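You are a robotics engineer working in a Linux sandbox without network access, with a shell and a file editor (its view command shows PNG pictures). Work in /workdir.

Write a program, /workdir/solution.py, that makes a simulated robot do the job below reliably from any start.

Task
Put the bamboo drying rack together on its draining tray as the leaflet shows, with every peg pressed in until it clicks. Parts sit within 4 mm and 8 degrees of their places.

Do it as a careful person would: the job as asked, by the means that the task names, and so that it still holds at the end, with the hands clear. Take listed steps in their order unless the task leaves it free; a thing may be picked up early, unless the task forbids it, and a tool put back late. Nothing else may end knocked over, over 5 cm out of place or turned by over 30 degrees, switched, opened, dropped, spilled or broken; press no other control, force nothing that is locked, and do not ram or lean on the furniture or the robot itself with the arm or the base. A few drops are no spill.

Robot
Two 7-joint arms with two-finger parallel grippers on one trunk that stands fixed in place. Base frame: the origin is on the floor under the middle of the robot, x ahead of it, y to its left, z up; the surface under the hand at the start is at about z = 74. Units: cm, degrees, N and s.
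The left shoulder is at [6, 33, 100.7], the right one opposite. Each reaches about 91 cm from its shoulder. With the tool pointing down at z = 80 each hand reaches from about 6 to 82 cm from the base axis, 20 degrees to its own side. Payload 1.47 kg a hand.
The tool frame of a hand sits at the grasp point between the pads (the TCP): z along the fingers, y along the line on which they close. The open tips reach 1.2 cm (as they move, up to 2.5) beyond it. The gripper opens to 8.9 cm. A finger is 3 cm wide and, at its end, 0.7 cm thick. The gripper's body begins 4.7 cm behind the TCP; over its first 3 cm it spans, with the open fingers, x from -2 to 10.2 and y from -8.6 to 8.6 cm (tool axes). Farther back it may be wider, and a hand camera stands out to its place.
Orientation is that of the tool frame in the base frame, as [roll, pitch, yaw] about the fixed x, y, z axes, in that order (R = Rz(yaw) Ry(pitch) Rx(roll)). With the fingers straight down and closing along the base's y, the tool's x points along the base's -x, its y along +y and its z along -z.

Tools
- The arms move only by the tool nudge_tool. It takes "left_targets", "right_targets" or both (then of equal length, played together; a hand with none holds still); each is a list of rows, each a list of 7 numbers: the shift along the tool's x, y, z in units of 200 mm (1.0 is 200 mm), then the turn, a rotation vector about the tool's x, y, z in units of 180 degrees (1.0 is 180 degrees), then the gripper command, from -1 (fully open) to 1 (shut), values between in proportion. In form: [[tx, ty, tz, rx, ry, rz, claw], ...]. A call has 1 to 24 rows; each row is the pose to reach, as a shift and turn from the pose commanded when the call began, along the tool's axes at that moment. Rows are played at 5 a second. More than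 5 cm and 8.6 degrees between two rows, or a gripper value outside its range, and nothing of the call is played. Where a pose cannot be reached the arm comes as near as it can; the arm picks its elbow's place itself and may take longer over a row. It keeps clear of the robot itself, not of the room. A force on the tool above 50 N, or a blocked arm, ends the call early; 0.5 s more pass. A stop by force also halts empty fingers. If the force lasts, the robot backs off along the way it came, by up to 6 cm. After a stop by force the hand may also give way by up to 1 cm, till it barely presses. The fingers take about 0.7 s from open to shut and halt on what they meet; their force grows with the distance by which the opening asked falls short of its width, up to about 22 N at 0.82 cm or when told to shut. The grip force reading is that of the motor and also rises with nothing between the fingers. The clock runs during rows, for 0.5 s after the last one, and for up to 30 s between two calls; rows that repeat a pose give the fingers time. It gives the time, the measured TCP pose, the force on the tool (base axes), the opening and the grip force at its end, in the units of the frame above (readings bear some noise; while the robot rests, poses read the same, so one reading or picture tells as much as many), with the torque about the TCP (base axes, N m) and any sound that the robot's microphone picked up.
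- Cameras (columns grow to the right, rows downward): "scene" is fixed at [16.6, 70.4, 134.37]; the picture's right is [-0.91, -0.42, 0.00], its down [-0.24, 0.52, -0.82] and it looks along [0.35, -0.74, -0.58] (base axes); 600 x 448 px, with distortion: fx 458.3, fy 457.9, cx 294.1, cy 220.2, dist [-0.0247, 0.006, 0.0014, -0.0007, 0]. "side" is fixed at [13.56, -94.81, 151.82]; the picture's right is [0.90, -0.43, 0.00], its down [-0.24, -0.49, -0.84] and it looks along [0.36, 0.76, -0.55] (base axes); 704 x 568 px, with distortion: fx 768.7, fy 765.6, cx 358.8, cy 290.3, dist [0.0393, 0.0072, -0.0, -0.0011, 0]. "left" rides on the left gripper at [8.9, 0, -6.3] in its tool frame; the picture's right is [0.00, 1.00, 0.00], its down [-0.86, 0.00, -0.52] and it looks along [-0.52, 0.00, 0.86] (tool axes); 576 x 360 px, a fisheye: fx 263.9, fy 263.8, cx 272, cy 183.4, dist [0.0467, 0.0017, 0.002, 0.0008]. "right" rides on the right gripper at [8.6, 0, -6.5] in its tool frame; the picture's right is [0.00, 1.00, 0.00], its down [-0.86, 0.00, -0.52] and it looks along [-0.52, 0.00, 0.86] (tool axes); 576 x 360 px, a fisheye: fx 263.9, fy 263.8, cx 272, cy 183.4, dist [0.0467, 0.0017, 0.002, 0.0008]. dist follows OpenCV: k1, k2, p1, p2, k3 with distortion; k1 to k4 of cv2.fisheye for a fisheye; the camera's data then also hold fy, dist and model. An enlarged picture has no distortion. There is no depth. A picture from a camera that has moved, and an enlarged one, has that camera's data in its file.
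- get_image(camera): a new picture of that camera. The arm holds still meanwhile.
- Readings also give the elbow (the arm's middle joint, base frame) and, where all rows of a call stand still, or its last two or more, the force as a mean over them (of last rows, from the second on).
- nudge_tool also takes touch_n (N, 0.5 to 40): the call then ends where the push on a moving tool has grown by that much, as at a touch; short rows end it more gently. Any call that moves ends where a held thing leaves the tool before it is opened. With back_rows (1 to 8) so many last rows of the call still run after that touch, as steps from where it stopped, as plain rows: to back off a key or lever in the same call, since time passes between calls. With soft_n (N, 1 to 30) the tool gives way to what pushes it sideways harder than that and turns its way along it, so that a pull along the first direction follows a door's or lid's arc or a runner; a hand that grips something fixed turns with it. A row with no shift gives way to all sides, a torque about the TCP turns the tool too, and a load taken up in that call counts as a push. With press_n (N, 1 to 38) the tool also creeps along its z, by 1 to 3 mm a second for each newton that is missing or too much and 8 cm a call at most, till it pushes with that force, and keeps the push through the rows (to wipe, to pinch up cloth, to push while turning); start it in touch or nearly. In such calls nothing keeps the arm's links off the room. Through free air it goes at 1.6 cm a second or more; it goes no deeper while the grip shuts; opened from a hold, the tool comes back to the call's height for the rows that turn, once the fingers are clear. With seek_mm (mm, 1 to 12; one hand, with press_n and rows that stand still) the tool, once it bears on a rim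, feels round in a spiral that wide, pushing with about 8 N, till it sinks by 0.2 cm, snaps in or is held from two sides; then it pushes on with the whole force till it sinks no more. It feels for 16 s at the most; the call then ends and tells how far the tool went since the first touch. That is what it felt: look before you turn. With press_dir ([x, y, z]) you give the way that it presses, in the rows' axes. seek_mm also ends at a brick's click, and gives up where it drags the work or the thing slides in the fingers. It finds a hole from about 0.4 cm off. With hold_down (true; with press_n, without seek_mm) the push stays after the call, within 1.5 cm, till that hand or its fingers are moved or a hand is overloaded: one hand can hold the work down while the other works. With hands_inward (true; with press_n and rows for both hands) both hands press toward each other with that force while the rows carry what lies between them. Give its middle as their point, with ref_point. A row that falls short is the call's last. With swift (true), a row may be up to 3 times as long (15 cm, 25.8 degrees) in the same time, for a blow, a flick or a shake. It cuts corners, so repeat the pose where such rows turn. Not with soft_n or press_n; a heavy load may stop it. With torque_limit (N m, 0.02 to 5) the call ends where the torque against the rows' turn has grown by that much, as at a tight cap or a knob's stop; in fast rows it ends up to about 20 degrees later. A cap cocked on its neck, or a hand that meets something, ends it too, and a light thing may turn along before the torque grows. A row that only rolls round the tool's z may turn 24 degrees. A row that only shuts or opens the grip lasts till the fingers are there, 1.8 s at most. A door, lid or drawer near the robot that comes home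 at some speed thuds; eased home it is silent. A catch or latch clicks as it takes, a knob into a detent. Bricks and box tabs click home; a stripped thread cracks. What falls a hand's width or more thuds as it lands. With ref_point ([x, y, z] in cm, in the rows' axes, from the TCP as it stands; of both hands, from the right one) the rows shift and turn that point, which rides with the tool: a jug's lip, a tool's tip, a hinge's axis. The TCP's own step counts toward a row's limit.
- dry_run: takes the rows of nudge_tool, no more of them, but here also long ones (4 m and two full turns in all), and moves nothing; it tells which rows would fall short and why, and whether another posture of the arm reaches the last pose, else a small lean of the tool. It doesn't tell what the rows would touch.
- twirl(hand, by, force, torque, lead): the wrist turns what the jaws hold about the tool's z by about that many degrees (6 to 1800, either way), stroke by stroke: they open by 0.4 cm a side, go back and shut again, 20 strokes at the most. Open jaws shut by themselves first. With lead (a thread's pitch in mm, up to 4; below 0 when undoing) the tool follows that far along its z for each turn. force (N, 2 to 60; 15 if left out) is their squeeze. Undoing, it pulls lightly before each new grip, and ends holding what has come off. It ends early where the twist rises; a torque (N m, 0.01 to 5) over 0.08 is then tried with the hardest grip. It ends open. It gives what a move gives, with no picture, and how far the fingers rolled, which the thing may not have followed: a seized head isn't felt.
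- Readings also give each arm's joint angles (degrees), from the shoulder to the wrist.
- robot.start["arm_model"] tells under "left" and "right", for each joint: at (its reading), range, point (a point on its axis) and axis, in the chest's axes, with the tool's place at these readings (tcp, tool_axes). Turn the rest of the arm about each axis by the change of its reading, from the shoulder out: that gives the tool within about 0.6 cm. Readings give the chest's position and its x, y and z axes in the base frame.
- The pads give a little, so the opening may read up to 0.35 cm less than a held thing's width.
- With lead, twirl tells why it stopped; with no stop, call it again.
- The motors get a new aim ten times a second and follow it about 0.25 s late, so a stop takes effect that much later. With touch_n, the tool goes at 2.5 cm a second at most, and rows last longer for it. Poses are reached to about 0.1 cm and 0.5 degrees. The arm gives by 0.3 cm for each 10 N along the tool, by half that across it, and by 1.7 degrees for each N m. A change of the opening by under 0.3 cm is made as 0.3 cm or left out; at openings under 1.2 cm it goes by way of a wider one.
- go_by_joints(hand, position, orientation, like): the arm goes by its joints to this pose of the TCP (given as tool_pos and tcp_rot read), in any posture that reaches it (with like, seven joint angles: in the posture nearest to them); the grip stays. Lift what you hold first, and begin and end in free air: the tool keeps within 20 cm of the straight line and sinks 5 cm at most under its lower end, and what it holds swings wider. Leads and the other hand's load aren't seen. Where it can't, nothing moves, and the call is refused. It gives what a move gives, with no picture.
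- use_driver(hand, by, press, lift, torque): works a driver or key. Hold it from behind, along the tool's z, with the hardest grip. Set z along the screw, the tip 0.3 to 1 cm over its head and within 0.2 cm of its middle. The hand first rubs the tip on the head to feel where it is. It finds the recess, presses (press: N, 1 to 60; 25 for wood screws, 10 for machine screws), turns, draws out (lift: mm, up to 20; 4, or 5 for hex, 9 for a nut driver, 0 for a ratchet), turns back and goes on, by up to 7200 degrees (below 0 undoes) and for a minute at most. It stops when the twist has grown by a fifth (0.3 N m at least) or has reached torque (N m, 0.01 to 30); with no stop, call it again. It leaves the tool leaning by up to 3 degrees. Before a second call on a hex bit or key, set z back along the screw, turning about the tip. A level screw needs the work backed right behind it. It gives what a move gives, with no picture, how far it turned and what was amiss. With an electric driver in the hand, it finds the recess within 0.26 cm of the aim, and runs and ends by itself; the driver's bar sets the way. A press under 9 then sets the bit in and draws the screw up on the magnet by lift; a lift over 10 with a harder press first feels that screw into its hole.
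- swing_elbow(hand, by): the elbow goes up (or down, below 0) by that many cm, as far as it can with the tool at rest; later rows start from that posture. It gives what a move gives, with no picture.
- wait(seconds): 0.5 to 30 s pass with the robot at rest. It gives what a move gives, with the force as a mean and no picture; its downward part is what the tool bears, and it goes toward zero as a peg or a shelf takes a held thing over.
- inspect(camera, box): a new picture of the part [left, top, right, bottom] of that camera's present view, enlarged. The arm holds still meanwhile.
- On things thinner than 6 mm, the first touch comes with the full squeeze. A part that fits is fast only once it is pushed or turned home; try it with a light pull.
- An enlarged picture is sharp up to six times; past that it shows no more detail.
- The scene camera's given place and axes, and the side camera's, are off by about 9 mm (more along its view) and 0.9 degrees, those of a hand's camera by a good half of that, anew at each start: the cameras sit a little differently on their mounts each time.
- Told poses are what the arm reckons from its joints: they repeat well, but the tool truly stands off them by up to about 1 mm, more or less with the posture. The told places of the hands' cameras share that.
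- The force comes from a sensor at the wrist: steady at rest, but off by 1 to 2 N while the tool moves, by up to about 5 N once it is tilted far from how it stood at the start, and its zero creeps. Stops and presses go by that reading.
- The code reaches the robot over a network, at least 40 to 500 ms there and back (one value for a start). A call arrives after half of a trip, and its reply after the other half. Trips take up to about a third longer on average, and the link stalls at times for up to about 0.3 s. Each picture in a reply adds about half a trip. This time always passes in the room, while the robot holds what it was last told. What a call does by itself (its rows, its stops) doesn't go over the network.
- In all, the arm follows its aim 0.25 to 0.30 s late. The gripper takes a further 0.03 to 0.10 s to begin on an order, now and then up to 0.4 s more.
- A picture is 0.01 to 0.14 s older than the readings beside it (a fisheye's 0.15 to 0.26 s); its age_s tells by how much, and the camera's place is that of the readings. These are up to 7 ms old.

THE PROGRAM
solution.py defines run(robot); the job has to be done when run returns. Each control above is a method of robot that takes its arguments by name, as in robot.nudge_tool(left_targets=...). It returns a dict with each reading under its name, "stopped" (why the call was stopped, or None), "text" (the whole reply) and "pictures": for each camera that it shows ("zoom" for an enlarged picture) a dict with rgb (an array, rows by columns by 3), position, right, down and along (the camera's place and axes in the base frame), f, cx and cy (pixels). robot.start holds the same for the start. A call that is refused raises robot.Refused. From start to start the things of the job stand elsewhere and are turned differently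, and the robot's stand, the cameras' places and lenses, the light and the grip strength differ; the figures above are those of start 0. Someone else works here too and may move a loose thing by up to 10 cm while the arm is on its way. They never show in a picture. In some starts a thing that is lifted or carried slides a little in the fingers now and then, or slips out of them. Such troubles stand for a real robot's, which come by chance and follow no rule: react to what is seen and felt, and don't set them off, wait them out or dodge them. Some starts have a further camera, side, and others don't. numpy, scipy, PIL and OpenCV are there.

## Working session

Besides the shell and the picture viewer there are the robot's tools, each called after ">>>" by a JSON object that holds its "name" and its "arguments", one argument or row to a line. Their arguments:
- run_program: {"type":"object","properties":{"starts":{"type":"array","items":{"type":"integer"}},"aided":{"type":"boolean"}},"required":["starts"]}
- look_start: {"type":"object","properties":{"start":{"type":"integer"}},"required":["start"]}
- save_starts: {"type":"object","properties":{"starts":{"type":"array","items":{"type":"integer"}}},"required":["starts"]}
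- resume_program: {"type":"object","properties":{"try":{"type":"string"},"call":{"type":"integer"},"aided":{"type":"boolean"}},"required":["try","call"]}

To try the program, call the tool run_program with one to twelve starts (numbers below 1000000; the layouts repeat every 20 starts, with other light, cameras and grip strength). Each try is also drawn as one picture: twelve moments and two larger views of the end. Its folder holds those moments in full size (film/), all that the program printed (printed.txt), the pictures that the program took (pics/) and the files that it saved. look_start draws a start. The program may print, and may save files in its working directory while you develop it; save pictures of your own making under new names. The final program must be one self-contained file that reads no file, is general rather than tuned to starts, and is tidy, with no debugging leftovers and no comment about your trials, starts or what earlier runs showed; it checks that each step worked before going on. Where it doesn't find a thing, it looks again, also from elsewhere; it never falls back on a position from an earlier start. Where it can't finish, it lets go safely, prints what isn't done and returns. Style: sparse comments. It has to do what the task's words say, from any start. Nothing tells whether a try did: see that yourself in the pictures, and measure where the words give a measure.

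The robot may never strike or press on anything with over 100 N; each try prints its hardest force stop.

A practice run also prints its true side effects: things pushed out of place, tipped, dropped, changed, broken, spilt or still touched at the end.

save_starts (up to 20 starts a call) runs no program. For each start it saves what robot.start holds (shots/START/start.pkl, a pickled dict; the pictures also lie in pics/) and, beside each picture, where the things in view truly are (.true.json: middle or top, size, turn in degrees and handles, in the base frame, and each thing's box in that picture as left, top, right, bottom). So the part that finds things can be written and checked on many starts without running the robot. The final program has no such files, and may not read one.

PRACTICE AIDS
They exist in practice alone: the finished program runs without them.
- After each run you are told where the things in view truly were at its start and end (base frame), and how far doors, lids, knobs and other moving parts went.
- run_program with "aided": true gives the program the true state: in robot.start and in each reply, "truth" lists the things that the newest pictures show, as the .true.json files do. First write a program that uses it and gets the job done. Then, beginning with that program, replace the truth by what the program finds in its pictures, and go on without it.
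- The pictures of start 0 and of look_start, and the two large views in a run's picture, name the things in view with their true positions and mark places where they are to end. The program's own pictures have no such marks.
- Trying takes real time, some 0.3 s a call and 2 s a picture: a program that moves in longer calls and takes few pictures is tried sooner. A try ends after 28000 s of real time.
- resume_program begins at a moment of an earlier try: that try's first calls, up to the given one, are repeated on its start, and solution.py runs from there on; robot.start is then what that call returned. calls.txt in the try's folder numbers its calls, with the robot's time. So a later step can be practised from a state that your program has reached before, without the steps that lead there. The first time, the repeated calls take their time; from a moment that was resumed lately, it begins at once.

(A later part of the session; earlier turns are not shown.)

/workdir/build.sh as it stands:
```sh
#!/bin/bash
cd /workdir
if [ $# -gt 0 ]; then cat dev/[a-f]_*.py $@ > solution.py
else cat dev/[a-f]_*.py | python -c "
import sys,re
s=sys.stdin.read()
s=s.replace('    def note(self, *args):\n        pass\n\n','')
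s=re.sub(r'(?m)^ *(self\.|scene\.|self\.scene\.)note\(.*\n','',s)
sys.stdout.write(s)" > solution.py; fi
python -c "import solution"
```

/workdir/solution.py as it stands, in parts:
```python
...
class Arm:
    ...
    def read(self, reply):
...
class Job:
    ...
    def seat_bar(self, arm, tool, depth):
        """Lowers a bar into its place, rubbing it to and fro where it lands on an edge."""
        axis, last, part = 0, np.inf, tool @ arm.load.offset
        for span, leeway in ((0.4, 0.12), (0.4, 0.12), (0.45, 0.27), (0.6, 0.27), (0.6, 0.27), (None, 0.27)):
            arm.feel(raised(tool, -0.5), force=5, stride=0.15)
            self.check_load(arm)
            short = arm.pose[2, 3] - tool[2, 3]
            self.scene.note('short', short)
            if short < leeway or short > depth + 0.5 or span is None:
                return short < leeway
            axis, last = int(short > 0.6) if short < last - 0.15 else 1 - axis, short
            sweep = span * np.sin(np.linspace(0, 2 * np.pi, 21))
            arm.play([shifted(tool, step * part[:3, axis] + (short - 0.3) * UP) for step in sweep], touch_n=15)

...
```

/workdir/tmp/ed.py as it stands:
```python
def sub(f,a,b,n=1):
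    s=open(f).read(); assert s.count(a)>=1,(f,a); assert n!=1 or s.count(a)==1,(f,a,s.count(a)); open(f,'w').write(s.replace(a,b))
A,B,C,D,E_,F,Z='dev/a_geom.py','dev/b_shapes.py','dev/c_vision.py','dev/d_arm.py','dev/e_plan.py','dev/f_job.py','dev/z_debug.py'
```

```bash
cd /workdir; sed -n 296,402p runs/032_start715/log.txt | cut -c1-200
```

```text
  #124 look 37 miss [-0.0, 0.0, -0.0]
   observe tray at [55.17, 6.2, 74.0] d[0.06, -0.01, -0.0, -0.01, 0.0, -0.39] s0.85/936 -0.06 
   verify slat 4 0.97 [0.11, -0.02, 0.04, 0.11, 0.0, 0.13]
== cup shelf
 plan left shelf [58.3, 32.6, 74.8] face0 c0.5 tips[0.0, 0.0, -0.7] (20.2 89 ln0) o7.1
  #125 t360 l 16r  p[58.23, 32.58, 84.42] F[0.4, -0.2, 0.1] w8.88 g0 J[31.0, 22.0, -33.0, 114.0, 16.0, 49.0, 79.0] 
  #126 look 38 miss [-0.04, 0.02, -0.04]
   observe shelf at [58.28, 32.52, 74.81] d[0.0, -0.04, 0.01, -0.0, 0.0, 0.34] s0.99/272 
  #127 t364 l 17r {'touch_n': 6} p[58.22, 32.54, 76.41] F[0.4, 0.5, -0.1] w7.09 g0 J[27.0, 31.0, -28.0, 115.0, 23.0, 39.0, 74.0] 
  #128 t366 l 2r  p[58.22, 32.53, 76.42] F[0.6, 0.2, -0.2] w5.6 g28 J[27.0, 31.0, -28.0, 116.0, 22.0, 38.0, 75.0] 
  #129 look 39 miss [-0.06, 0.01, -0.06]
   held shelf at [58.33, 32.51, 74.81] d[-0.01, 0.05, -0.01, 0.01, -0.07, 0.05] s0.92 
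   amiss 0.92 0.92 0.0
  #130 t372 l 19r  p[55.07, -2.52, 81.96] F[0.6, 0.0, -0.8] w5.6 g28 J[41.0, 35.0, -6.0, 93.0, 4.0, 52.0, 33.0] 
  #131 look 40 miss [-0.06, -0.02, -0.04]
   observe tray at [55.13, 6.25, 74.0] d[-0.03, 0.05, -0.0, -0.0, -0.0, 0.01] s0.87/628 -0.08 
   observe peg at [47.43, -14.23, 79.15] d[-0.06, 0.07, 0.0, 0.0, 0.0, -0.0] s0.73/26 
   observe peg at [46.92, -18.69, 79.15] d[-0.12, 0.06, -0.0, -0.0, -0.0, 0.0] s0.98/61 
   held shelf at [55.15, -2.33, 80.35] d[0.09, -0.3, -0.0, 0.01, -0.53, 0.46] s0.59 
   held shelf at [55.14, -2.42, 80.14] d[0.08, 0.21, -0.2, 0.0, 2.04, -0.83] s0.67 loose 
  #132 t378 l 2r  p[55.03, -2.68, 80.78] F[0.3, 0.4, -0.3] w5.6 g28 J[41.0, 36.0, -6.0, 94.0, 4.0, 50.0, 33.0] 
  #133 t381 l 19r {'touch_n': 5} p[55.06, -2.72, 79.08] F[0.8, 0.1, 0.1] w5.6 g28 J[40.0, 38.0, -5.0, 93.0, 4.0, 48.0, 33.0] stopped in row 15 (left hand): the force on the tool changed by as much as 
   short 0.47
  #134 t386 l 21r {'touch_n': 15} p[54.94, -2.71, 79.07] F[-0.7, 1.3, 4.5] w5.6 g28 J[41.0, 38.0, -5.0, 94.0, 4.0, 47.0, 34.0] 
  #135 t388 l 6r {'touch_n': 5} p[54.94, -2.7, 79.09] F[0.2, 0.5, 0.8] w5.6 g28 J[41.0, 37.0, -5.0, 95.0, 4.0, 47.0, 34.0] stopped in row 4 (left hand): the force on the tool changed by as much as was
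   short 0.48
  #136 t393 l 21r {'touch_n': 15} p[55.15, -2.75, 79.07] F[-2.2, 3.2, 5.8] w5.6 g28 J[40.0, 38.0, -5.0, 94.0, 4.0, 48.0, 34.0] 
  #137 t394 l 6r {'touch_n': 5} p[55.15, -2.74, 79.07] F[-0.1, 0.6, 0.6] w5.6 g28 J[40.0, 38.0, -5.0, 94.0, 4.0, 48.0, 34.0] stopped in row 4 (left hand): the force on the tool changed by as much as w
   short 0.46
  #138 t400 l 21r {'touch_n': 15} p[54.99, -2.74, 79.07] F[-3.8, 3.5, 5.7] w5.6 g28 J[41.0, 38.0, -5.0, 94.0, 4.0, 48.0, 34.0] 
  #139 t401 l 6r {'touch_n': 5} p[55.03, -2.74, 79.08] F[-0.4, 0.8, 0.5] w5.6 g28 J[40.0, 38.0, -5.0, 94.0, 4.0, 48.0, 34.0] stopped in row 4 (left hand): the force on the tool changed by as much as w
   short 0.47
  #140 t406 l 21r {'touch_n': 15} p[55.17, -2.75, 79.07] F[-0.5, 2.2, 4.6] w5.6 g28 J[40.0, 38.0, -5.0, 94.0, 4.0, 48.0, 34.0] 
  #141 t408 l 6r {'touch_n': 5} p[55.16, -2.75, 79.07] F[-0.1, 0.5, 0.5] w5.6 g28 J[40.0, 38.0, -5.0, 94.0, 4.0, 48.0, 34.0] stopped in row 4 (left hand): the force on the tool changed by as much as w
   short 0.46
  #142 t413 l 21r {'touch_n': 15} p[54.93, -2.73, 79.04] F[-1.5, 2.2, 4.7] w5.6 g28 J[40.0, 38.0, -5.0, 94.0, 4.0, 48.0, 34.0] 
  #143 t414 l 6r {'touch_n': 5} p[54.94, -2.74, 79.04] F[0.0, 0.5, 0.4] w5.6 g28 J[40.0, 38.0, -5.0, 94.0, 4.0, 48.0, 34.0] stopped in row 4 (left hand): the force on the tool changed by as much as wa
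   short 0.43
  #144 t416 l 4r  p[54.96, -2.8, 81.5] F[0.1, -0.2, -0.9] w5.6 g27 J[40.0, 36.0, -5.0, 93.0, 4.0, 51.0, 34.0] 
  #145 t417 l 3r  p[55.07, -2.72, 82.05] F[0.0, 0.4, -0.5] w5.6 g28 J[40.0, 35.0, -5.0, 93.0, 4.0, 51.0, 34.0] 
  #146 look 41 miss [0.03, 0.01, 0.02]
   observe tray at [55.08, 6.16, 74.0] d[-0.06, -0.09, -0.0, -0.01, -0.0, -0.05] s0.90/650 -0.08 
   observe peg at [46.89, -18.7, 79.15] d[-0.03, -0.0, -0.0, -0.0, -0.0, -0.0] s0.98/52 
   observe cup at [59.06, -14.59, 79.01] d[-0.2, -0.33, 0.01, 0.0, 0.0, -0.0] s0.92/25 
   held shelf at [55.15, -2.56, 80.44] d[-0.01, 0.03, -0.0, -0.02, -0.2, 0.04] s0.55 
   held shelf at [55.14, -2.64, 80.23] d[-0.02, -0.11, -0.21, 0.01, 1.73, -0.6] s0.65 loose 
  #147 t424 l 2r  p[54.95, -2.79, 80.79] F[0.0, 0.5, -0.7] w5.6 g27 J[40.0, 36.0, -5.0, 94.0, 4.0, 50.0, 34.0] 
  #148 t428 l 19r {'touch_n': 5} p[54.99, -2.75, 79.07] F[-0.1, 0.9, 0.6] w5.6 g27 J[40.0, 38.0, -5.0, 94.0, 3.0, 48.0, 34.0] stopped in row 15 (left hand): the force on the tool changed by as much as
   short 0.46
  #149 t433 l 21r {'touch_n': 15} p[54.9, -2.77, 79.07] F[-2.4, 3.8, 5.8] w5.6 g28 J[40.0, 38.0, -5.0, 94.0, 3.0, 47.0, 34.0] 
  #150 t434 l 6r {'touch_n': 5} p[54.89, -2.77, 79.08] F[0.1, 1.0, 0.6] w5.6 g28 J[40.0, 37.0, -5.0, 95.0, 3.0, 47.0, 34.0] stopped in row 4 (left hand): the force on the tool changed by as much as wa
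   short 0.47
  #151 t439 l 21r {'touch_n': 15} p[55.0, -2.78, 79.07] F[-1.7, 3.5, 5.7] w5.6 g28 J[40.0, 38.0, -5.0, 94.0, 3.0, 47.0, 34.0] 
  #152 t441 l 6r {'touch_n': 5} p[55.0, -2.78, 79.08] F[0.2, 2.3, 1.1] w5.6 g28 J[40.0, 38.0, -5.0, 94.0, 3.0, 47.0, 34.0] stopped in row 4 (left hand): the force on the tool changed by as much as was
   short 0.47
  #153 t446 l 21r {'touch_n': 15} p[54.89, -2.79, 79.05] F[-1.4, 4.4, 5.6] w5.6 g28 J[40.0, 38.0, -5.0, 94.0, 3.0, 47.0, 34.0] 
  #154 t448 l 6r {'touch_n': 5} p[54.9, -2.79, 79.06] F[0.9, 2.6, 1.2] w5.6 g28 J[40.0, 38.0, -5.0, 94.0, 3.0, 47.0, 34.0] stopped in row 4 (left hand): the force on the tool changed by as much as was
   short 0.45
  #155 t451 l 21r {'touch_n': 15} p[54.99, -2.84, 79.03] F[0.7, 1.3, 0.3] w5.6 g28 J[40.0, 38.0, -5.0, 94.0, 3.0, 47.0, 35.0] stopped in row 15 (left hand): the force on the tool changed by as much as
  #156 t453 l 8r {'touch_n': 5} p[54.97, -2.84, 79.03] F[0.1, 0.5, 0.2] w5.6 g28 J[40.0, 38.0, -5.0, 94.0, 3.0, 47.0, 35.0] stopped in row 4 (left hand): the force on the tool changed by as much as wa
   short 0.42
  #157 t458 l 21r {'touch_n': 15} p[54.92, -2.86, 79.06] F[-2.7, 2.8, 5.5] w5.6 g28 J[40.0, 38.0, -4.0, 94.0, 3.0, 47.0, 35.0] 
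  #158 t459 l 6r {'touch_n': 5} p[54.93, -2.85, 79.06] F[-0.1, 0.9, 0.5] w5.6 g28 J[40.0, 38.0, -4.0, 94.0, 3.0, 47.0, 35.0] stopped in row 4 (left hand): the force on the tool changed by as much as w
   short 0.45
  #159 t461 l 4r  p[54.9, -2.84, 81.5] F[0.1, 0.3, -0.7] w5.6 g28 J[40.0, 35.0, -5.0, 94.0, 3.0, 50.0, 35.0] 
  #160 t462 l 3r  p[54.97, -2.76, 82.02] F[0.2, 0.7, -0.7] w5.6 g28 J[40.0, 35.0, -5.0, 94.0, 3.0, 51.0, 35.0] 
  #161 look 42 miss [0.01, 0.02, 0.01]
   observe tray at [55.06, 6.07, 74.0] d[-0.02, -0.09, -0.0, -0.0, 0.0, 0.04] s0.93/647 -0.06 
   observe peg at [46.86, -18.73, 79.15] d[-0.03, -0.03, -0.0, -0.0, -0.0, -0.0] s0.97/50 
   held shelf at [55.01, -2.59, 80.42] d[-0.06, -0.0, -0.01, -0.01, -0.56, 0.21] s0.54 
   held shelf at [55.0, -2.67, 80.22] d[-0.07, -0.07, -0.2, -0.01, 2.03, -0.75] s0.68 loose 
  #162 t469 l 2r  p[54.93, -2.86, 80.74] F[0.0, 0.1, -0.6] w5.6 g27 J[40.0, 36.0, -4.0, 94.0, 3.0, 49.0, 35.0] 
  #163 t471 l 19r {'touch_n': 5} p[54.96, -2.92, 80.24] F[-0.3, 0.2, -1.2] w5.6 g28 J[40.0, 36.0, -4.0, 94.0, 3.0, 48.0, 35.0] stopped in row 7 (left hand): the force on the tool changed by as much as
   short 1.64
  #164 t476 l 21r {'touch_n': 15} p[54.97, -3.02, 80.06] F[0.1, -0.9, 1.7] w5.6 g28 J[40.0, 37.0, -4.0, 94.0, 3.0, 48.0, 35.0] 
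  #165 t478 l 14r {'touch_n': 5} p[55.0, -2.82, 79.04] F[0.1, 1.0, 0.1] w5.6 g28 J[40.0, 38.0, -4.0, 94.0, 3.0, 47.0, 35.0] stopped in row 10 (left hand): the force on the tool changed by as much as w
   short 0.44
  #166 t484 l 21r {'touch_n': 15} p[54.92, -2.85, 79.06] F[-2.7, 4.6, 6.1] w5.6 g28 J[40.0, 38.0, -4.0, 94.0, 2.0, 47.0, 35.0] 
  #167 t485 l 6r {'touch_n': 5} p[54.93, -2.85, 79.07] F[-0.1, 0.9, 0.3] w5.6 g28 J[40.0, 38.0, -4.0, 95.0, 2.0, 47.0, 35.0] stopped in row 3 (left hand): the force on the tool changed by as much as w
   short 0.47
  #168 t490 l 21r {'touch_n': 15} p[55.09, -2.9, 79.02] F[-1.7, 5.2, 5.7] w5.6 g28 J[40.0, 38.0, -4.0, 94.0, 2.0, 47.0, 35.0] 
  #169 t492 l 6r {'touch_n': 5} p[55.1, -2.9, 79.03] F[-0.1, 2.9, 0.6] w5.6 g28 J[40.0, 38.0, -4.0, 94.0, 2.0, 47.0, 35.0] stopped in row 4 (left hand): the force on the tool changed by as much as was
   short 0.43
  #170 t494 l 21r {'touch_n': 15} p[55.2, -2.94, 79.03] F[0.1, 1.3, -0.1] w5.6 g28 J[40.0, 38.0, -4.0, 94.0, 2.0, 47.0, 35.0] stopped in row 7 (left hand): the force on the tool changed by as much as 
  #171 t495 l 8r {'touch_n': 5} p[55.2, -2.93, 79.03] F[-0.2, 0.6, 0.0] w5.6 g28 J[40.0, 38.0, -4.0, 94.0, 2.0, 47.0, 35.0] stopped in row 5 (left hand): the force on the tool changed by as much as wa
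   short 0.43
  #172 t500 l 21r {'touch_n': 15} p[55.17, -2.93, 79.04] F[0.1, 1.8, 4.2] w5.6 g27 J[40.0, 38.0, -4.0, 94.0, 2.0, 47.0, 35.0] 
  #173 t502 l 6r {'touch_n': 5} p[55.15, -2.94, 79.04] F[0.0, 0.4, 0.0] w5.6 g28 J[40.0, 38.0, -4.0, 94.0, 2.0, 47.0, 35.0] stopped in row 5 (left hand): the force on the tool changed by as much as wa
   short 0.44
  #174 t504 l 4r  p[55.03, -2.86, 81.53] F[0.3, 0.2, -0.8] w5.6 g28 J[40.0, 35.0, -4.0, 94.0, 2.0, 50.0, 35.0] 
  #175 t505 l 3r  p[54.98, -2.96, 82.01] F[0.2, 0.4, -0.8] w5.6 g28 J[40.0, 35.0, -4.0, 94.0, 2.0, 50.0, 36.0] 
  #176 look 43 miss [0.0, -0.03, 0.0]
   observe tray at [55.14, 5.95, 74.0] d[0.09, -0.12, -0.0, -0.0, 0.0, 0.2] s0.92/643 -0.08 
   observe peg at [46.84, -18.77, 79.15] d[-0.02, -0.05, 0.0, -0.0, -0.0, 0.0] s0.98/49 
   observe cup at [59.05, -14.63, 79.0] d[-0.01, -0.05, 0.0, -0.0, 0.0, -0.0] s1.00/25 
   held shelf at [55.04, -2.81, 80.42] d[0.01, 0.02, -0.01, 0.0, -0.77, 0.05] s0.57 
   held shelf at [55.06, -2.95, 80.05] d[0.03, -0.15, -0.36, -0.06, -0.23, 0.27] s0.92 loose 
  #177 t511 l 2r  p[55.06, -2.88, 81.09] F[0.0, 0.6, -0.8] w5.6 g27 J[40.0, 36.0, -4.0, 94.0, 2.0, 50.0, 35.0] 
  #178 t515 l 19r {'touch_n': 5} p[55.14, -2.94, 79.06] F[0.2, 0.5, 0.4] w5.6 g28 J[40.0, 38.0, -4.0, 94.0, 2.0, 47.0, 36.0] stopped in row 18 (left hand): the force on the tool changed by as much as 
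   short 0.09
  #179 t516 l 2r  p[55.05, -2.88, 79.05] F[0.1, 0.5, 0.0] w7.24 g0 J[39.0, 38.0, -4.0, 94.0, 2.0, 47.0, 35.0] 
  #180 t518 l 3r  p[55.01, -2.86, 83.06] F[0.2, 0.3, 0.1] w7.24 g0 J[40.0, 34.0, -4.0, 94.0, 2.0, 52.0, 35.0] 
  #181 t519 l 4r  p[54.97, -2.83, 87.05] F[0.1, 0.3, 0.0] w8.88 g0 J[40.0, 31.0, -4.0, 92.0, 2.0, 56.0, 35.0] 
  #182 look 44 miss [0.03, 0.0, -0.0]
   observe tray at [55.16, 5.97, 74.0] d[0.02, 0.02, -0.0, 0.0, 0.0, 0.01] s0.87/1024 -0.1 
   verify cup shelf 0.97 [0.09, -0.07, 0.09, 0.09, -0.07, 0.17]
== far peg of slat 1
```

```bash
cd /workdir; cat dev/e_plan.py
```

```text
# ---------------------------------------------------------------- planning

def distance_to(points, pose, boxes):
    """The least distance, up to 3 cm, from the points to the boxes; below 0 if one is inside."""
    local = apply(inv(pose), points)
    local = local[((local > boxes[:, 0].min(0) - 3) & (local < boxes[:, 1].max(0) + 3)).all(1)]
    least = 3.0
    for lo, hi in boxes:
        d = np.maximum(lo - local, local - hi)
        d = d[d.max(1) < least]
        if len(d):
            least = min(least, (np.linalg.norm(np.maximum(d, 0), axis=1) + np.minimum(d.max(1), 0)).min())
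    return least


def lowest(pose, boxes):
    return (boxes * pose[2, :3]).min(1).sum(1).min() + pose[2, 3]


def skins(things, but=None):
    """Points on the things; those of the leaflet stand a little before it."""
    return np.vstack([apply(t.pose, t.shape.skin + 1.5 * UP * (t.shape is LEAFLET)) for t in things if t is not but])


def overlap(a, b):
    points, least = (a.shape.core, 0.3) if a.shape.round else (np.vstack([a.shape.core, a.shape.skin]), -0.2)
    return distance_to(apply(a.pose, points), b.pose, b.shape.boxes) < least


def clearance(points, tool, opening):
    boxes = hand_boxes(opening)
    return min(distance_to(points, tool, boxes), lowest(tool, boxes) - TABLE + 0.2)


def backed_off(tool, by):
    return tool @ frame((0, 0, -by))


def face_turn(shape, face):
    """A thing's faces are counted in quarter turns from its top; this frame has z out of that face."""
    return frame(rotvec=(0, 90 * face, 0) if shape.round else (90 * face, 0, 0))


class Grasp:
    """The tool's pose in a thing's frame, with the face that the hand comes from."""

    def __init__(self, tool, face, width, cost=0.0):
        self.tool, self.face, self.width, self.cost = tool, face, width, cost


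LEANS = (0, 10, 20, 28, 35, -10)  # above 0 the camera's side goes up
PEG_GRIP = 3.2  # how far the fingertips reach down a peg or the cup


@functools.cache
def grasps_of(shape, face):
    turn = face_turn(shape, face)
    _, hy, hz = np.abs(turn[:3, :3].T @ shape.size) / 2
    grasps = []
    for lean in LEANS:
        slant = np.sin(np.radians(lean))
        if shape.round and face != 1:
            spots = [((-1.2 * slant, 0, hz - PEG_GRIP), 0, 0)]
        else:
            z = max(0.3 - hz, -1.0) + 1.55 * abs(slant)
            if shape.round:
                along = [2.1 if shape is PEG else 0]
            elif face % 2:
                along = [4.4, -4.4, 6.5, -6.5]
            else:
                along = [k * x for x in (0, 1.5, 3, 5, 7, 9) for k in {1, -1 if x else 1} if x < 4 or shape is RAIL]
            spots = [((x, 0, z), heading, (x / 4) ** 2) for x in along for heading in (0, 180)]
        for tips, heading, cost in spots:
            tool = turn @ flat(*tips, heading) @ frame(rotvec=(0, lean, 0)) @ DOWN_TOOL
            cost += (lean / 22) ** 2 + (lean < 0) * (lean / 12) ** 2
            grasps.append(Grasp(backed_off(tool, tip_reach(2 * hy)), face, 2 * hy, cost))
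    return sorted(grasps, key=lambda grasp: grasp.cost)


def spins(pose, step=12):
    return [(pose @ flat(0, 0, 0, yaw), 0) for yaw in range(0, 360, step)]


def rolled(poses, axis, step, count):
    """The poses, also rolled a little about an axis, at a cost."""
    return [(pose @ frame(rotvec=np.multiply(axis, k * step)), cost + (3 * k / count) ** 2)
            for pose, cost in poses for k in range(-count, count + 1)]


def pick_poses(thing, face):
    """Poses that the hand may take the thing to have: the closing fingers square it."""
    if not thing.shape.round:
        return rolled([(thing.pose, 0)], (1, 0, 0), *((2, 2) if thing.shape is SHELF else (4, 3)))
    if face == 1:
        return rolled([(facing(thing.pose, thing.place + 1e3 * UP), 0)], UP, 6, 3)
    return spins(thing.pose)


def place_poses(shape, goal):
    """Poses that are as good as the goal, or nearly."""
    if shape.round:
        return spins(goal)
    return rolled(spins(goal, shape.period), (1, 0, 0), 2.5 if shape is RAIL else 1.5, 2)


def strain(arm, tools):
    """How awkward these poses are for the arm; infinite where it can't take them."""
    spare, twist = np.array([arm.reach(tool) for tool in tools]).T
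    spare, twist = spare.min(), np.abs(twist).max()
    if spare < 0.3 or twist > 164:
        return np.inf
    x, y, _ = tools[0][:3, 3]
    across = -arm.sign * y - 0.5 * (x - 35)
    excess = [(5 - spare) / 1.8, (1.2 - spare) * 5, (twist - 70) / 60, (twist - 152) / 3, across / 5]
    return np.sum(np.maximum(excess, 0) ** 2)


class Hold:
    """A hand on a thing that has this pose, and how far the fingers may open there."""

    def __init__(self, arm, grasp, pose, opening, cost):
        self.arm, self.grasp, self.pose, self.opening, self.cost = arm, grasp, pose, opening, cost

    @property
    def tool(self):
        return self.pose @ self.grasp.tool


def best_hold(arm, grasp, poses, points, limit=60, spreads=((1.5, 0), (0.8, 0.7))):
    """The cheapest hold, below the limit, on a thing at one of these poses; a narrow spread of the fingers costs more."""
    ranked = []
    for pose, cost in poses:
        tool = pose @ grasp.tool
        ranked.append((cost + strain(arm, [tool, raised(tool, 6), backed_off(tool, 7)]), len(ranked), pose))
    best = None
    for cost, _, pose in sorted(ranked):
        if cost >= limit:
            break
        tool = pose @ grasp.tool
        for spread, penalty in spreads:
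            opening = grasp.width + spread
            # A rolled hand stays higher, so that its lower finger clears the table.
            rise = max(0, TABLE + 0.25 - lowest(tool, finger_boxes(opening)))
            room = min(clearance(points, backed_off(raised(tool, rise), back), opening) for back in (0, 3))
            total = cost + penalty + 4 * rise + 8 * max(0, 0.45 - room)
            if room > 0.08 and rise < 0.6 and total < limit:
                best, limit = Hold(arm, grasp, raised(pose, rise), opening, total), total
            if room > 0.4:
                break
    return best


def plan_pick(arms, thing, goals, things, limit):
    """The best hold to take the thing by: one that serves at a goal too, or else one to hand it over from."""
    points, best = skins(things, thing), None
    for face in range(3 if thing.shape.round else 4):
        poses = pick_poses(thing, face)
        tilt = min(angle_between((pose @ face_turn(thing.shape, face))[:3, 2], UP) for pose, cost in poses if not cost)
        if tilt > 60:
            continue
        for grasp, arm in itertools.product(grasps_of(thing.shape, face), arms):
            cost = grasp.cost + (tilt / 25) ** 2 + 5 * min(face, 4 - face) + thing.failures[arm]
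            pick = best_hold(arm, grasp, poses, points, limit - cost) if cost < limit else None
            if pick is None:
                continue
            pick.cost += cost
            if face == 0:
                place = best_hold(arm, grasp, goals, points, limit - pick.cost)
                pick.cost += place.cost if place else np.inf
            if pick.cost < limit:
                best, limit = pick, pick.cost
    return best


def plan_poke(arms, spots, points):
    """The best way for a hand to have the tips of its shut fingers at one of these poses, if there is any."""
    holds = []
    for arm, lean in itertools.product(arms, LEANS[:4]):
        tool = backed_off(frame(rotvec=(0, lean, 0)) @ DOWN_TOOL, tip_reach(0))
        poses = [(spot, cost + (lean / 12) ** 2) for spot, cost in spots]
        holds.append(best_hold(arm, Grasp(tool, 0, 0), poses, points, spreads=[(0, 0)]))
    return min(filter(None, holds), key=lambda hold: hold.cost, default=None)


def long_axis(thing):
    return thing.pose[:3, 2 if thing.shape.round else 0]


def is_pushed(thing, by):
    """Whether the fingers push the part to shift it this way; else they draw or roll it by its top."""
    return thing.shape is SHELF or (thing.shape.round and abs(unit(by) @ long_axis(thing)) > 0.9)


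def plan_drag(arms, thing, by, things):
    """Where the shut fingers go to shift a lying thing: into the shelf's hole, behind a rod's end, or on top."""
    axis, size = long_axis(thing), thing.shape.size
    if thing.shape is SHELF:
        spots = spins(frame(thing.place))
    elif is_pushed(thing, by):
        x, y, _ = thing.place - np.sign(axis @ by) * axis * size[2] / 2
        spots = [(flat(x, y, TABLE + 0.3, heading_of(by)) @ flat(-2.1, aside, 0, yaw), 4 * abs(aside))
                 for aside in np.arange(-0.8, 0.81, 0.2) for yaw in (0, 180)]
    else:
        top = flat(*(thing.place + UP * size[np.abs(thing.pose[2, :3]).argmax()] / 2), heading_of(axis))
        spots = spins(top, 180) + spins(shifted(top, 0.25 * unit(by)), 180)
    points = skins(things, thing)
    return plan_poke(arms, spots, np.vstack([points - part * by for part in np.linspace(0, 1, 7)]))


def rooms_round(points, thing, by):
    """The least room round a lying part after this shift, and the room on its two sides, the lesser first."""
    axis, pose = long_axis(thing), shifted(thing.pose, by)
    along, across = np.array([axis, np.cross(UP, axis)]) @ (points - pose[:3, 3]).T
    zones = np.where(np.abs(along) > thing.shape.size.max() / 2, 0, 1 + (across > 0))
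    rooms = [distance_to(points[zones == zone], pose, thing.shape.boxes) for zone in range(3)]
    return min(rooms), np.sort(rooms[1:])


def ways_clear(thing, things, homes):
    """Shifts of a part that win room, push nothing else and stay about where parts have lain, with their worth."""
    points, ways = skins(things, thing), []
    places = np.array([t.place for t in (thing, *homes)])
    low, high = places.min(0) - 2, places.max(0) + 2
    least_before, beside_before = rooms_round(points, thing, 0)
    turns = [90, *np.arange(-15, 15.1, 2.5)] if thing.shape.round else range(0, 180, 15)
    for turn, sense in itertools.product(turns, (1, -1)):
        stops = []
        for length in np.arange(0.5, 12.1, 0.5):
            by = sense * length * flat(0, 0, 0, heading_of(long_axis(thing)) + turn)[:3, 0]
            (least, beside), end = rooms_round(points, thing, by), thing.place + by
            if least < min(least_before - 0.1, 0.2) or np.any((end < low) | (end > high)):
                break
            stops.append(((beside - beside_before) @ (1, 0.6) - 0.05 * length, by))
        won, by = best_of(stops[3:])
        if won > 0.3:
            ways.append((won / (2 + abs(turn) / 2) if thing.shape.round and turn != 90 else won, thing, by))
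    return ways


def ways_aside(block, thing, things):
    """Shifts that take the empty peg block away from a part beside it, leaving it about where it stood."""
    points, boxes = skins(things, block), BLOCK.boxes
    length = 4.2 - gap(block.pose, block.origin)[0]
    if length < 2 or distance_to(skins([thing]), block.pose, boxes) > 2.5:
        return []
    local = apply(inv(block.pose), thing.place)
    away = heading_of(block.pose[:3, :3] @ (np.clip(local, *boxes[0]) - local))
    least = np.clip(distance_to(points, block.pose, boxes) - 0.1, -0.3, 0.6)
    shifts = {turn: length * flat(0, 0, 0, away + turn)[:3, 0] for turn in range(-75, 76, 15)}
    return [(1.5 * np.cos(np.radians(turn)), block, by) for turn, by in shifts.items()
            if all(distance_to(points, shifted(block.pose, k / 4 * by), boxes) > least for k in range(1, 5))]


def plan_handover(giver, taker, face, goals, things, spot):
    """Where the giver is to hold its load over the spot, and the other hand's hold on that face of it."""
    thing, best, limit = giver.load, None, 80
    points, hand = skins(things, thing), Hand(giver.width)
    for grasp in grasps_of(thing.shape, face):
        if grasp.cost >= limit:
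            break
        place = face or best_hold(taker, grasp, goals, points)
        base = grasp.cost + (0 if face else place.cost if place else 30)
        opening = grasp.width + 2
        for offset, _ in spins(thing.offset, 90 if thing.shape.round else 360):
            giving = inv(offset)
            room = min(distance_to(apply(giving, hand.skin), backed_off(grasp.tool, back), hand_boxes(opening))
                       for back in (0, 3))
            for yaw in (0, 25, -25, 50, -50) if room > 0.1 else ():
                # The hands form a V, each leaning to its own side.
                a, b = giving[:3, 2], grasp.tool[:3, 2]
                turn = Rotation.align_vectors([-UP, (0, -giver.sign, 0)], unit([a + b, a - b]))[0]
                pose = flat(*spot, TABLE + 5, yaw) @ frame(rotvec=turn.as_rotvec(degrees=True))
                cost = base + 3 * max(0, 1.2 - room) + (yaw / 40) ** 2
                for arm, tool in ((giver, giving), (taker, grasp.tool)):
                    cost += strain(arm, [pose @ tool, backed_off(pose @ tool, 8)])
                if cost >= limit:
                    continue
                while min(distance_to(points, pose, thing.shape.boxes), clearance(points, pose @ giving, OPEN),
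                          clearance(points, pose @ grasp.tool, OPEN)) < 1.5:
                    pose, cost = raised(pose, 1), cost + 0.1
                if cost < limit:
                    best, limit = (pose @ giving, Hold(taker, grasp, pose, opening, cost)), cost
    return best


# ---------------------------------------------------------------- the scene

KIT = {RAIL: 2, SLAT: 4, SHELF: 1, PEG: 8, CUP: 1}
PEG_FOOT = TABLE + 0.9  # where the pegs stand in their block
NONE = (0, 1)  # no span to try along an axis
SLACK = (0.01, 0.01, 0.15, 0.06, 0.06, 0.01)  # how far a camera may stand off its reckoned pose
NEAR = 32  # how far from the camera things are followed
NARROW, WIDE = (5, 3, 2, 1.5), (12, 8, 5, 3, 2, 1.5)  # how many pixels away edges are sought, round by round
GRIPPED = (0.08, 0.1, 0.01, 0.2, 0.3, 0.5)
# How a part may have slid in the fingers: the spans to try and the freedom of the fit.
BAR_SLIDE = [(1.5, 0.15), NONE, (1.5, 0.1), NONE, (20, 2), NONE], (0.3, 0.1, 0.3, 0.2, 3, 0.5)
CUP_SLIDE = [NONE, NONE, (1.5, 0.1), NONE, NONE, NONE], (0.08, 0.08, 0.3, 0.2, 0.2, 0.2)


class Slot:
    """A place in the rack, in the tray's frame, with how deep the part goes in and the slots that it rests on."""

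    def __init__(self, name, shape, pose, depth, bearers=()):
        self.name, self.shape, self.pose, self.depth, self.bearers = name, shape, pose, depth, bearers
        self.thing = None
        self.tries = 0


def leaflet_slots():
    """The slots in the order of the leaflet."""
    rails = [Slot(f"{name} rail", RAIL, flat(0, y, FLOOR + 1.6), 1.15) for name, y in (("far", RAIL_Y), ("near", -RAIL_Y))]
    slats = [Slot(f"slat {i + 1}", SLAT, flat(x, 0, FLOOR + 2.8, 90), 1.4, rails) for i, x in enumerate(NOTCH_X)]
    shelf = Slot("cup shelf", SHELF, flat(SHELF_X, 0, FLOOR + 2.6, 90), 1.4, rails)
    pegs = [Slot(f"{name} peg of {slat.name}", PEG, flat(x, y, FLOOR + 3.8 - TENON + PEG.size[2] / 2), TENON, [slat])
            for slat, x in zip(slats, NOTCH_X) for name, y in (("far", HOLE_X), ("near", -HOLE_X))]
    cup = Slot("cup", CUP, flat(SHELF_X, 0, FLOOR + CUP.size[2] / 2), 3.4, [shelf])
    return rails + slats + [shelf] + pegs + [cup]


def levelled(pose, like):
    """The pose's place and heading on the table, with the height and tilt of the other pose."""
    out = frame(rotvec=UP * rotvec_of(pose @ inv(like))) @ like
    out[:3, 3] = *pose[:2, 3], like[2, 3]
    return out


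def laid_flat(shape, pose):
    """The pose brought exactly to rest on the table, if it nearly is."""
    pose = facing(pose, pose[:3, 3] + 1e3 * UP) if shape.round else pose
    k = np.abs(pose[2, :3]).argmax()
    turn = swing(pose[:3, k] * np.sign(pose[2, k]), UP)
    z = TABLE + shape.size[k] / 2
    if np.linalg.norm(turn) > 5 or abs(pose[2, 3] - z) > 0.3:
        return pose
    out = frame(rotvec=turn) @ pose
    out[:3, 3] = *pose[:2, 3], z
    return out


def turnabouts(thing):
    """The other ways in which a part could lie and have much the same outline."""
    shape = thing.shape
    if shape.round:
        return [thing.pose @ face_turn(shape, 2)] * bool(abs(thing.pose[2, 2]) < 0.95)
    poses = [thing.pose @ flat(0, 0, 0, yaw) @ face_turn(shape, face)
             for yaw in range(0, shape.period, 180) for face in range(4)]
    return [raised(pose, lowest(thing.pose, shape.boxes) - lowest(pose, shape.boxes)) for pose in poses[1:]]


def best_of(trials):
    return max(trials, key=lambda trial: trial[0], default=(0, None))


class Scene:
    """What is known about the things on the table."""

    def __init__(self):
        self.tray = None
        self.obstacles = {}
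        self.parts = []
        self.homes = []  # shapes and poses of the parts as they were first found
        self.leads = {}  # by shape: where a part went missing
        self.slots = leaflet_slots()

    def note(self, *args):
        pass

    @property
    def things(self):
        return [self.tray, *self.obstacles.values(), *self.parts]

    @property
    def seated(self):
        return [slot.thing for slot in self.slots if slot.thing]

    @property
    def loose(self):
        return [thing for thing in self.parts if thing.offset is None and thing not in self.seated]

    def next_slot(self):
        """The first empty slot that has its bearers, with nothing built over it, and is not given up."""
        covered = [bearer for slot in self.slots if slot.thing for bearer in slot.bearers]
        ready = (slot for slot in self.slots if not slot.thing and slot not in covered and slot.tries < 9)
        return next((slot for slot in ready if all(bearer.thing for bearer in slot.bearers)), None)

    def lacking(self, shape):
        return KIT[shape] - sum(thing.shape is shape for thing in self.parts)

    def lose(self, thing):
        self.note('lose', thing.shape.name, thing.place)
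        self.parts.remove(thing)
        self.leads[thing.shape] = thing.place

    def trial(self, views, thing, pose, sigma, axes=np.eye(3), reaches=NARROW):
        """Fits the thing from this pose on: the pictures' support for it, and the pose."""
        trial, others = Thing(thing.shape, pose), [t for t in self.things if t is not thing]
        fit(views, [trial], others, sigma, axes, reaches)
        share, count = support(views, trial, others)
        return share * min(1, count / 25), trial.pose

    def slid(self, views, thing, spans, axes=np.eye(3), origin=None):
        trial = Thing(thing.shape, thing.pose)
        slide_in(views, trial, [t for t in self.things if t is not thing], spans, axes, origin)
        return trial.pose

    # -------- finding

    def right_way_up(self, views, thing, share):
        """Turns the thing about if the pictures bear that out better."""
        best, pose = best_of(self.trial(views, thing, pose, RESTING) for pose in turnabouts(thing))
        self.note('turnabout', thing.shape.name, share, best)
        if best > share + 0.03:
            thing.pose = laid_flat(thing.shape, pose)

    def plausible(self, thing):
        """Whether the thing rests on something, before the leaflet, and takes no other part's room."""
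        leaflet, boxes = self.obstacles[LEAFLET], thing.shape.boxes
        foot = lowest(thing.pose, boxes)
        rests = foot < PEG_FOOT + 0.3 or distance_to(skins(self.things, leaflet), thing.pose, boxes) < 0.8
        across, _, before = apply(inv(leaflet.pose), thing.place)
        hidden_away = foot < TABLE - 0.7 or (before < 0 and abs(across) < LEAFLET.size[0] / 2)
        return rests and not hidden_away and not any(overlap(thing, other) for other in self.parts)

    def adopt(self, views, shape, poses, sigma, least):
        """Adds the best of these poses that the pictures bear out, as long as such parts are lacking."""
        trials = [Thing(shape, pose) for pose in poses]
        while self.lacking(shape):
            shares = {}
            for trial in trials:
                share, pose = self.trial(views, trial, trial.pose, sigma)
                trial.pose = levelled(pose, trial.pose) if sigma is RESTING else laid_flat(shape, pose)
                if share > least and self.plausible(trial):
                    shares[trial] = share
            if not shares:
                return
            best = max(shares, key=shares.get)
            self.right_way_up(views, best, shares[best])
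            self.parts.append(best)
            trials.remove(best)
            self.note('found', shape.name, best.pose, shares[best])

    def find_upright(self, views, shape, area):
        poses = search_upright(views, shape, area, PEG_FOOT if shape is PEG else TABLE, 2 * self.lacking(shape) + 4,
                               self.things)
        self.adopt(views, shape, poses, RESTING, 0.6 if shape.round else 0.78)

    def find_fallen(self, views, shape, area):
        in_place = [self.goal(slot) for slot in self.slots if slot.shape is shape and not slot.thing]
        poses = search_fallen(views, shape, area, 10, self.things)
        if not shape.round:  # a bar's long edges are easily taken for each other
            spans = [(0.6, 0.3), (0.8, 0.2), (0.8, 0.2), (15, 5), NONE, NONE]
            fitted = [self.trial(views, Thing(shape, pose), pose, LOOSE) for pose in poses]
            poses += [self.slid(views, Thing(shape, pose), spans, pose[:3, :3]) for share, pose in fitted if share > 0.35]
        self.adopt(views, shape, in_place + poses, LOOSE, 0.68)

    def find_tray(self, views, area):
        """Looks for the tray, with whatever sits in it; tells whether it was found."""
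        for pose in search_upright(views, TRAY, area, TABLE, 3):
            tray = Thing(TRAY, flat(*pose[:3, 3], yaw_of(pose) % 180 - 180))
            rack = [tray] + [Thing(slot.shape, tray.pose @ slot.pose) for slot in self.slots if slot.thing]
            fit(views, rack, sigma=(1, 1, 1, 2, 2, 5), reaches=(8, 6, 4, 3, 2))
            share, count = support(views, tray, rack)
            self.note('tray', tray.pose, share, count)
            if share > 0.75 and count > 80:
                self.tray = Thing(TRAY, flat(*tray.place[:2], TABLE, yaw_of(tray.pose)))
                self.anchor()
                return True
        return False

    def find_leaflet(self, views):
        x, y, _ = self.tray.place
        leaflet = Thing(LEAFLET, flat(x + 21, y + 3, TABLE + 0.55, -90) @ frame(rotvec=(60, 0, 0)))
        slide_in(views, leaflet, [], [(9, 0.6), (18, 2), NONE, NONE, NONE, (16, 2)], margin=0.7)
        fit(views, [leaflet], reaches=(8, 6, 4, 3, 2))
        self.obstacles[LEAFLET] = leaflet

    def locate_block(self):
        """The block lies under the pegs, in two rows of four."""
        spots = np.array([t.place[:2] for t in self.loose if t.shape is PEG and t.pose[2, 2] > 0.95])
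        if len(spots) == KIT[PEG]:
            along = np.linalg.svd(spots - spots.mean(0))[2][0]
            self.obstacles[BLOCK] = Thing(BLOCK, flat(*spots.mean(0), TABLE + 0.9, heading_of(along)))

    # -------- following

    def anchor(self):
        self.tray.pose = flat(*self.tray.place[:2], TABLE, yaw_of(self.tray.pose))
        for slot in self.slots:
            if slot.thing:
                slot.thing.pose = self.tray.pose @ slot.pose

    def track_rack(self, views):
        """Fits the tray and all that sits in it as one; tells whether it is still there."""
        self.anchor()
        rack, before = [self.tray, *self.seated], self.tray.pose
        if sum(support(views, thing, self.things)[1] for thing in rack) < 80:
            return TRAY not in self.leads
        errors = [(view.slack, SLACK, [view]) for view in views]
        for x, y in ((0, 0), (1, 1), (1, -1), (-1, 1), (-1, -1)):
            self.tray.pose = shifted(before, (0.3 * x, 0.3 * y, 0))
            self.anchor()
            fit(views, rack, self.things, (0.2, 0.2, 0.01, 0.02, 0.02, 0.3), reaches=(8, 5, 3, 2, 1.5), errors=errors)
            shares, counts = np.array([support(views, thing, self.things) for thing in rack]).T
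            self.note('observe', Thing(TRAY, before), self.tray, shares @ counts / max(counts.sum(), 1), int(counts.sum()), views[-1].slack[2, 3].round(2))
            found = shares @ counts > 0.57 * counts.sum()
            # A glance from the side tells that the rack is there, but not well where.
            if found and min(np.linalg.norm((view.tool - before)[:2, 3]) for view in views) < 15:
                return True
            for view in views:
                view.slack[:] = np.eye(4)
            if found:
                break
        self.tray.pose = before
        self.anchor()
        return found

    def track(self, views, thing):
        """Fits a loose part; gives the pictures' support for it, or None if they don't show enough of it."""
        if support(views, thing, self.things)[1] < 25:
            return None
        sigma = (0.3, 0.3, 0.03, 0.05, 0.05, 1.5)
        share, pose = self.trial(views, thing, thing.pose, sigma)
        if share < 0.75:
            spans = [(1.2, 0.15), (1.2, 0.15), NONE, NONE, NONE, (4, 1)]
            other, second = self.trial(views, thing, self.slid(views, thing, spans), sigma)
            if other > share + 0.1:
                share, pose = other, second
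        self.note('observe', thing, Thing(thing.shape, pose), share, support(views, thing, self.things)[1])
        if share < (0.35 if thing.shape.round else 0.55):
            self.lose(thing)
        else:
            thing.pose = levelled(pose, thing.pose)
        return share

    def track_block(self, views):
        """Fits the peg block by its empty holes."""
        if block := self.obstacles.get(BLOCK):
            spans = [(3.9, 0.3), (3.9, 0.3), NONE, NONE, NONE, (9, 3)]
            share, pose = self.trial(views, block, self.slid(views, block, spans), RESTING)
            self.note('observe', block, Thing(BLOCK, pose), share, 0)
            block.share, block.pose = (share, levelled(pose, block.pose)) if share > 0.8 else (None, block.pose)

    def track_load(self, view, arm):
        """Finds how the part lies in the fingers; gives the picture's support for that."""
        thing = arm.load
        reaches = NARROW if thing.shape.round else WIDE
        share, pose = self.trial([view], thing, thing.pose, GRIPPED, arm.pose[:3, :3], reaches)
        self.note('held', thing, Thing(thing.shape, pose), share, arm.pose[:3, :3])
        if share < 0.9 and thing.shape is not PEG:  # a peg is seen too nearly end on
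            spans, sigma = CUP_SLIDE if thing.shape is CUP else BAR_SLIDE
            axes = thing.pose[:3, :3]
            starts = thing.pose, self.slid([view], thing, spans, axes, apply(arm.pose, UP))
            other, second = best_of(self.trial([view], thing, start, sigma, axes, reaches) for start in starts)
            self.note('held', thing, Thing(thing.shape, second), other, axes, 'loose')
            if other > max(0.6, share + 0.15):
                share, pose = other, second
        thing.pose, thing.offset = pose, inv(arm.pose) @ pose
        return share

    def held_amiss(self, view, bar):
        """Whether the picture shows the bar elsewhere in the fingers than where they were aimed."""
        axes = bar.pose[:3, :3]
        share, pose = self.trial([view], bar, self.slid([view], bar, [(10, 0.2)] + [NONE] * 5, axes), GRIPPED, axes)
        self.note('amiss', bar.share, share, gap(pose, bar.pose)[0])
        return bar.share < 0.5 or (share > bar.share + 0.15 and gap(pose, bar.pose)[0] > 1.5)

    def goal(self, slot, view=None):
        """Where the slot's part is to go; a hole is taken from its bearer as this view shows it."""
        pose = self.tray.pose @ slot.pose
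        if view and slot.shape.round:
            bearer = slot.bearers[0].thing
            share, seen = self.trial([view], bearer, bearer.pose, (0.1, 0.1, 0.01, 0.02, 0.02, 0.4))
            self.note('observe', bearer, Thing(bearer.shape, seen), share, 0)
            if share > 0.6:
                pose = seen @ inv(bearer.pose) @ pose
        return flat(*pose[:2, 3], TABLE + slot.pose[2, 3], yaw_of(pose))

    def seat(self, slot, thing):
        slot.thing = thing
        self.anchor()

    def verify(self, views, slot, thing):
        """Puts the part down as seated in the slot if the pictures show that; else it stays loose."""
        place = thing.pose = self.tray.pose @ slot.pose
        axes, sigma = place[:3, :3], (0.2, 0.2, 0.3, 0.3, 1, 0.5)
        share, pose = self.trial(views, thing, place, sigma, axes)
        if share < 0.85:
            spans = [(0.6, 0.2), (0.6, 0.2), (1.4, 0.2), NONE, NONE if thing.shape.round else (7, 1), NONE]
            other, second = self.trial(views, thing, self.slid(views, thing, spans, axes), sigma, axes)
            if other > share + 0.08:
                share, pose = other, second
        bearings = np.array([(-1, 0, 0), (1, 0, 0)]) * 0.35 * thing.shape.size
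        off = apply(pose, bearings) - apply(place, bearings)
        self.note('verify', slot.name, share, off.ravel())
        if share < (0.35 if thing.shape.round else 0.55):
            self.lose(thing)
        elif off[:, 2].max() > 0.25 or np.abs(off[:, :2]).max() > 0.4:
            thing.pose = pose
        else:
            self.seat(slot, thing)
```

```bash
cd /workdir; export OMP_NUM_THREADS=1; python - <<'E'
exec(open('tmp/ed.py').read())
sub(F,'''        axis, last, part = 0, np.inf, tool @ arm.load.offset
        for span, leeway in ((0.4, 0.12), (0.4, 0.12), (0.45, 0.27), (0.6, 0.27), (0.6, 0.27), (None, 0.27)):''','''        axis, last, part = 0, np.inf, tool @ arm.load.offset
        # One that stays half in is let go and judged by sight: if it is wedged, lifting it would lift its bearers too.
        for span, leeway in ((0.4, 0.12), (0.4, 0.12), (0.45, 0.27), (0.6, 0.27), (0.6, 0.27), (None, 0.7)):''')
E
./build.sh; python tmp/lint.py; wc solution.py; cp solution.py tmp/final_v2.py; cp -r dev tmp/dev_v10
```

```text
unused def run
unused local shown {'ups'}
[]
['print("Stopped:", trouble)', 'print("Not done: " + ", ".join(undone) if undone else "The rack is assembled.")']
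 2008 12139 93596 solution.py
```

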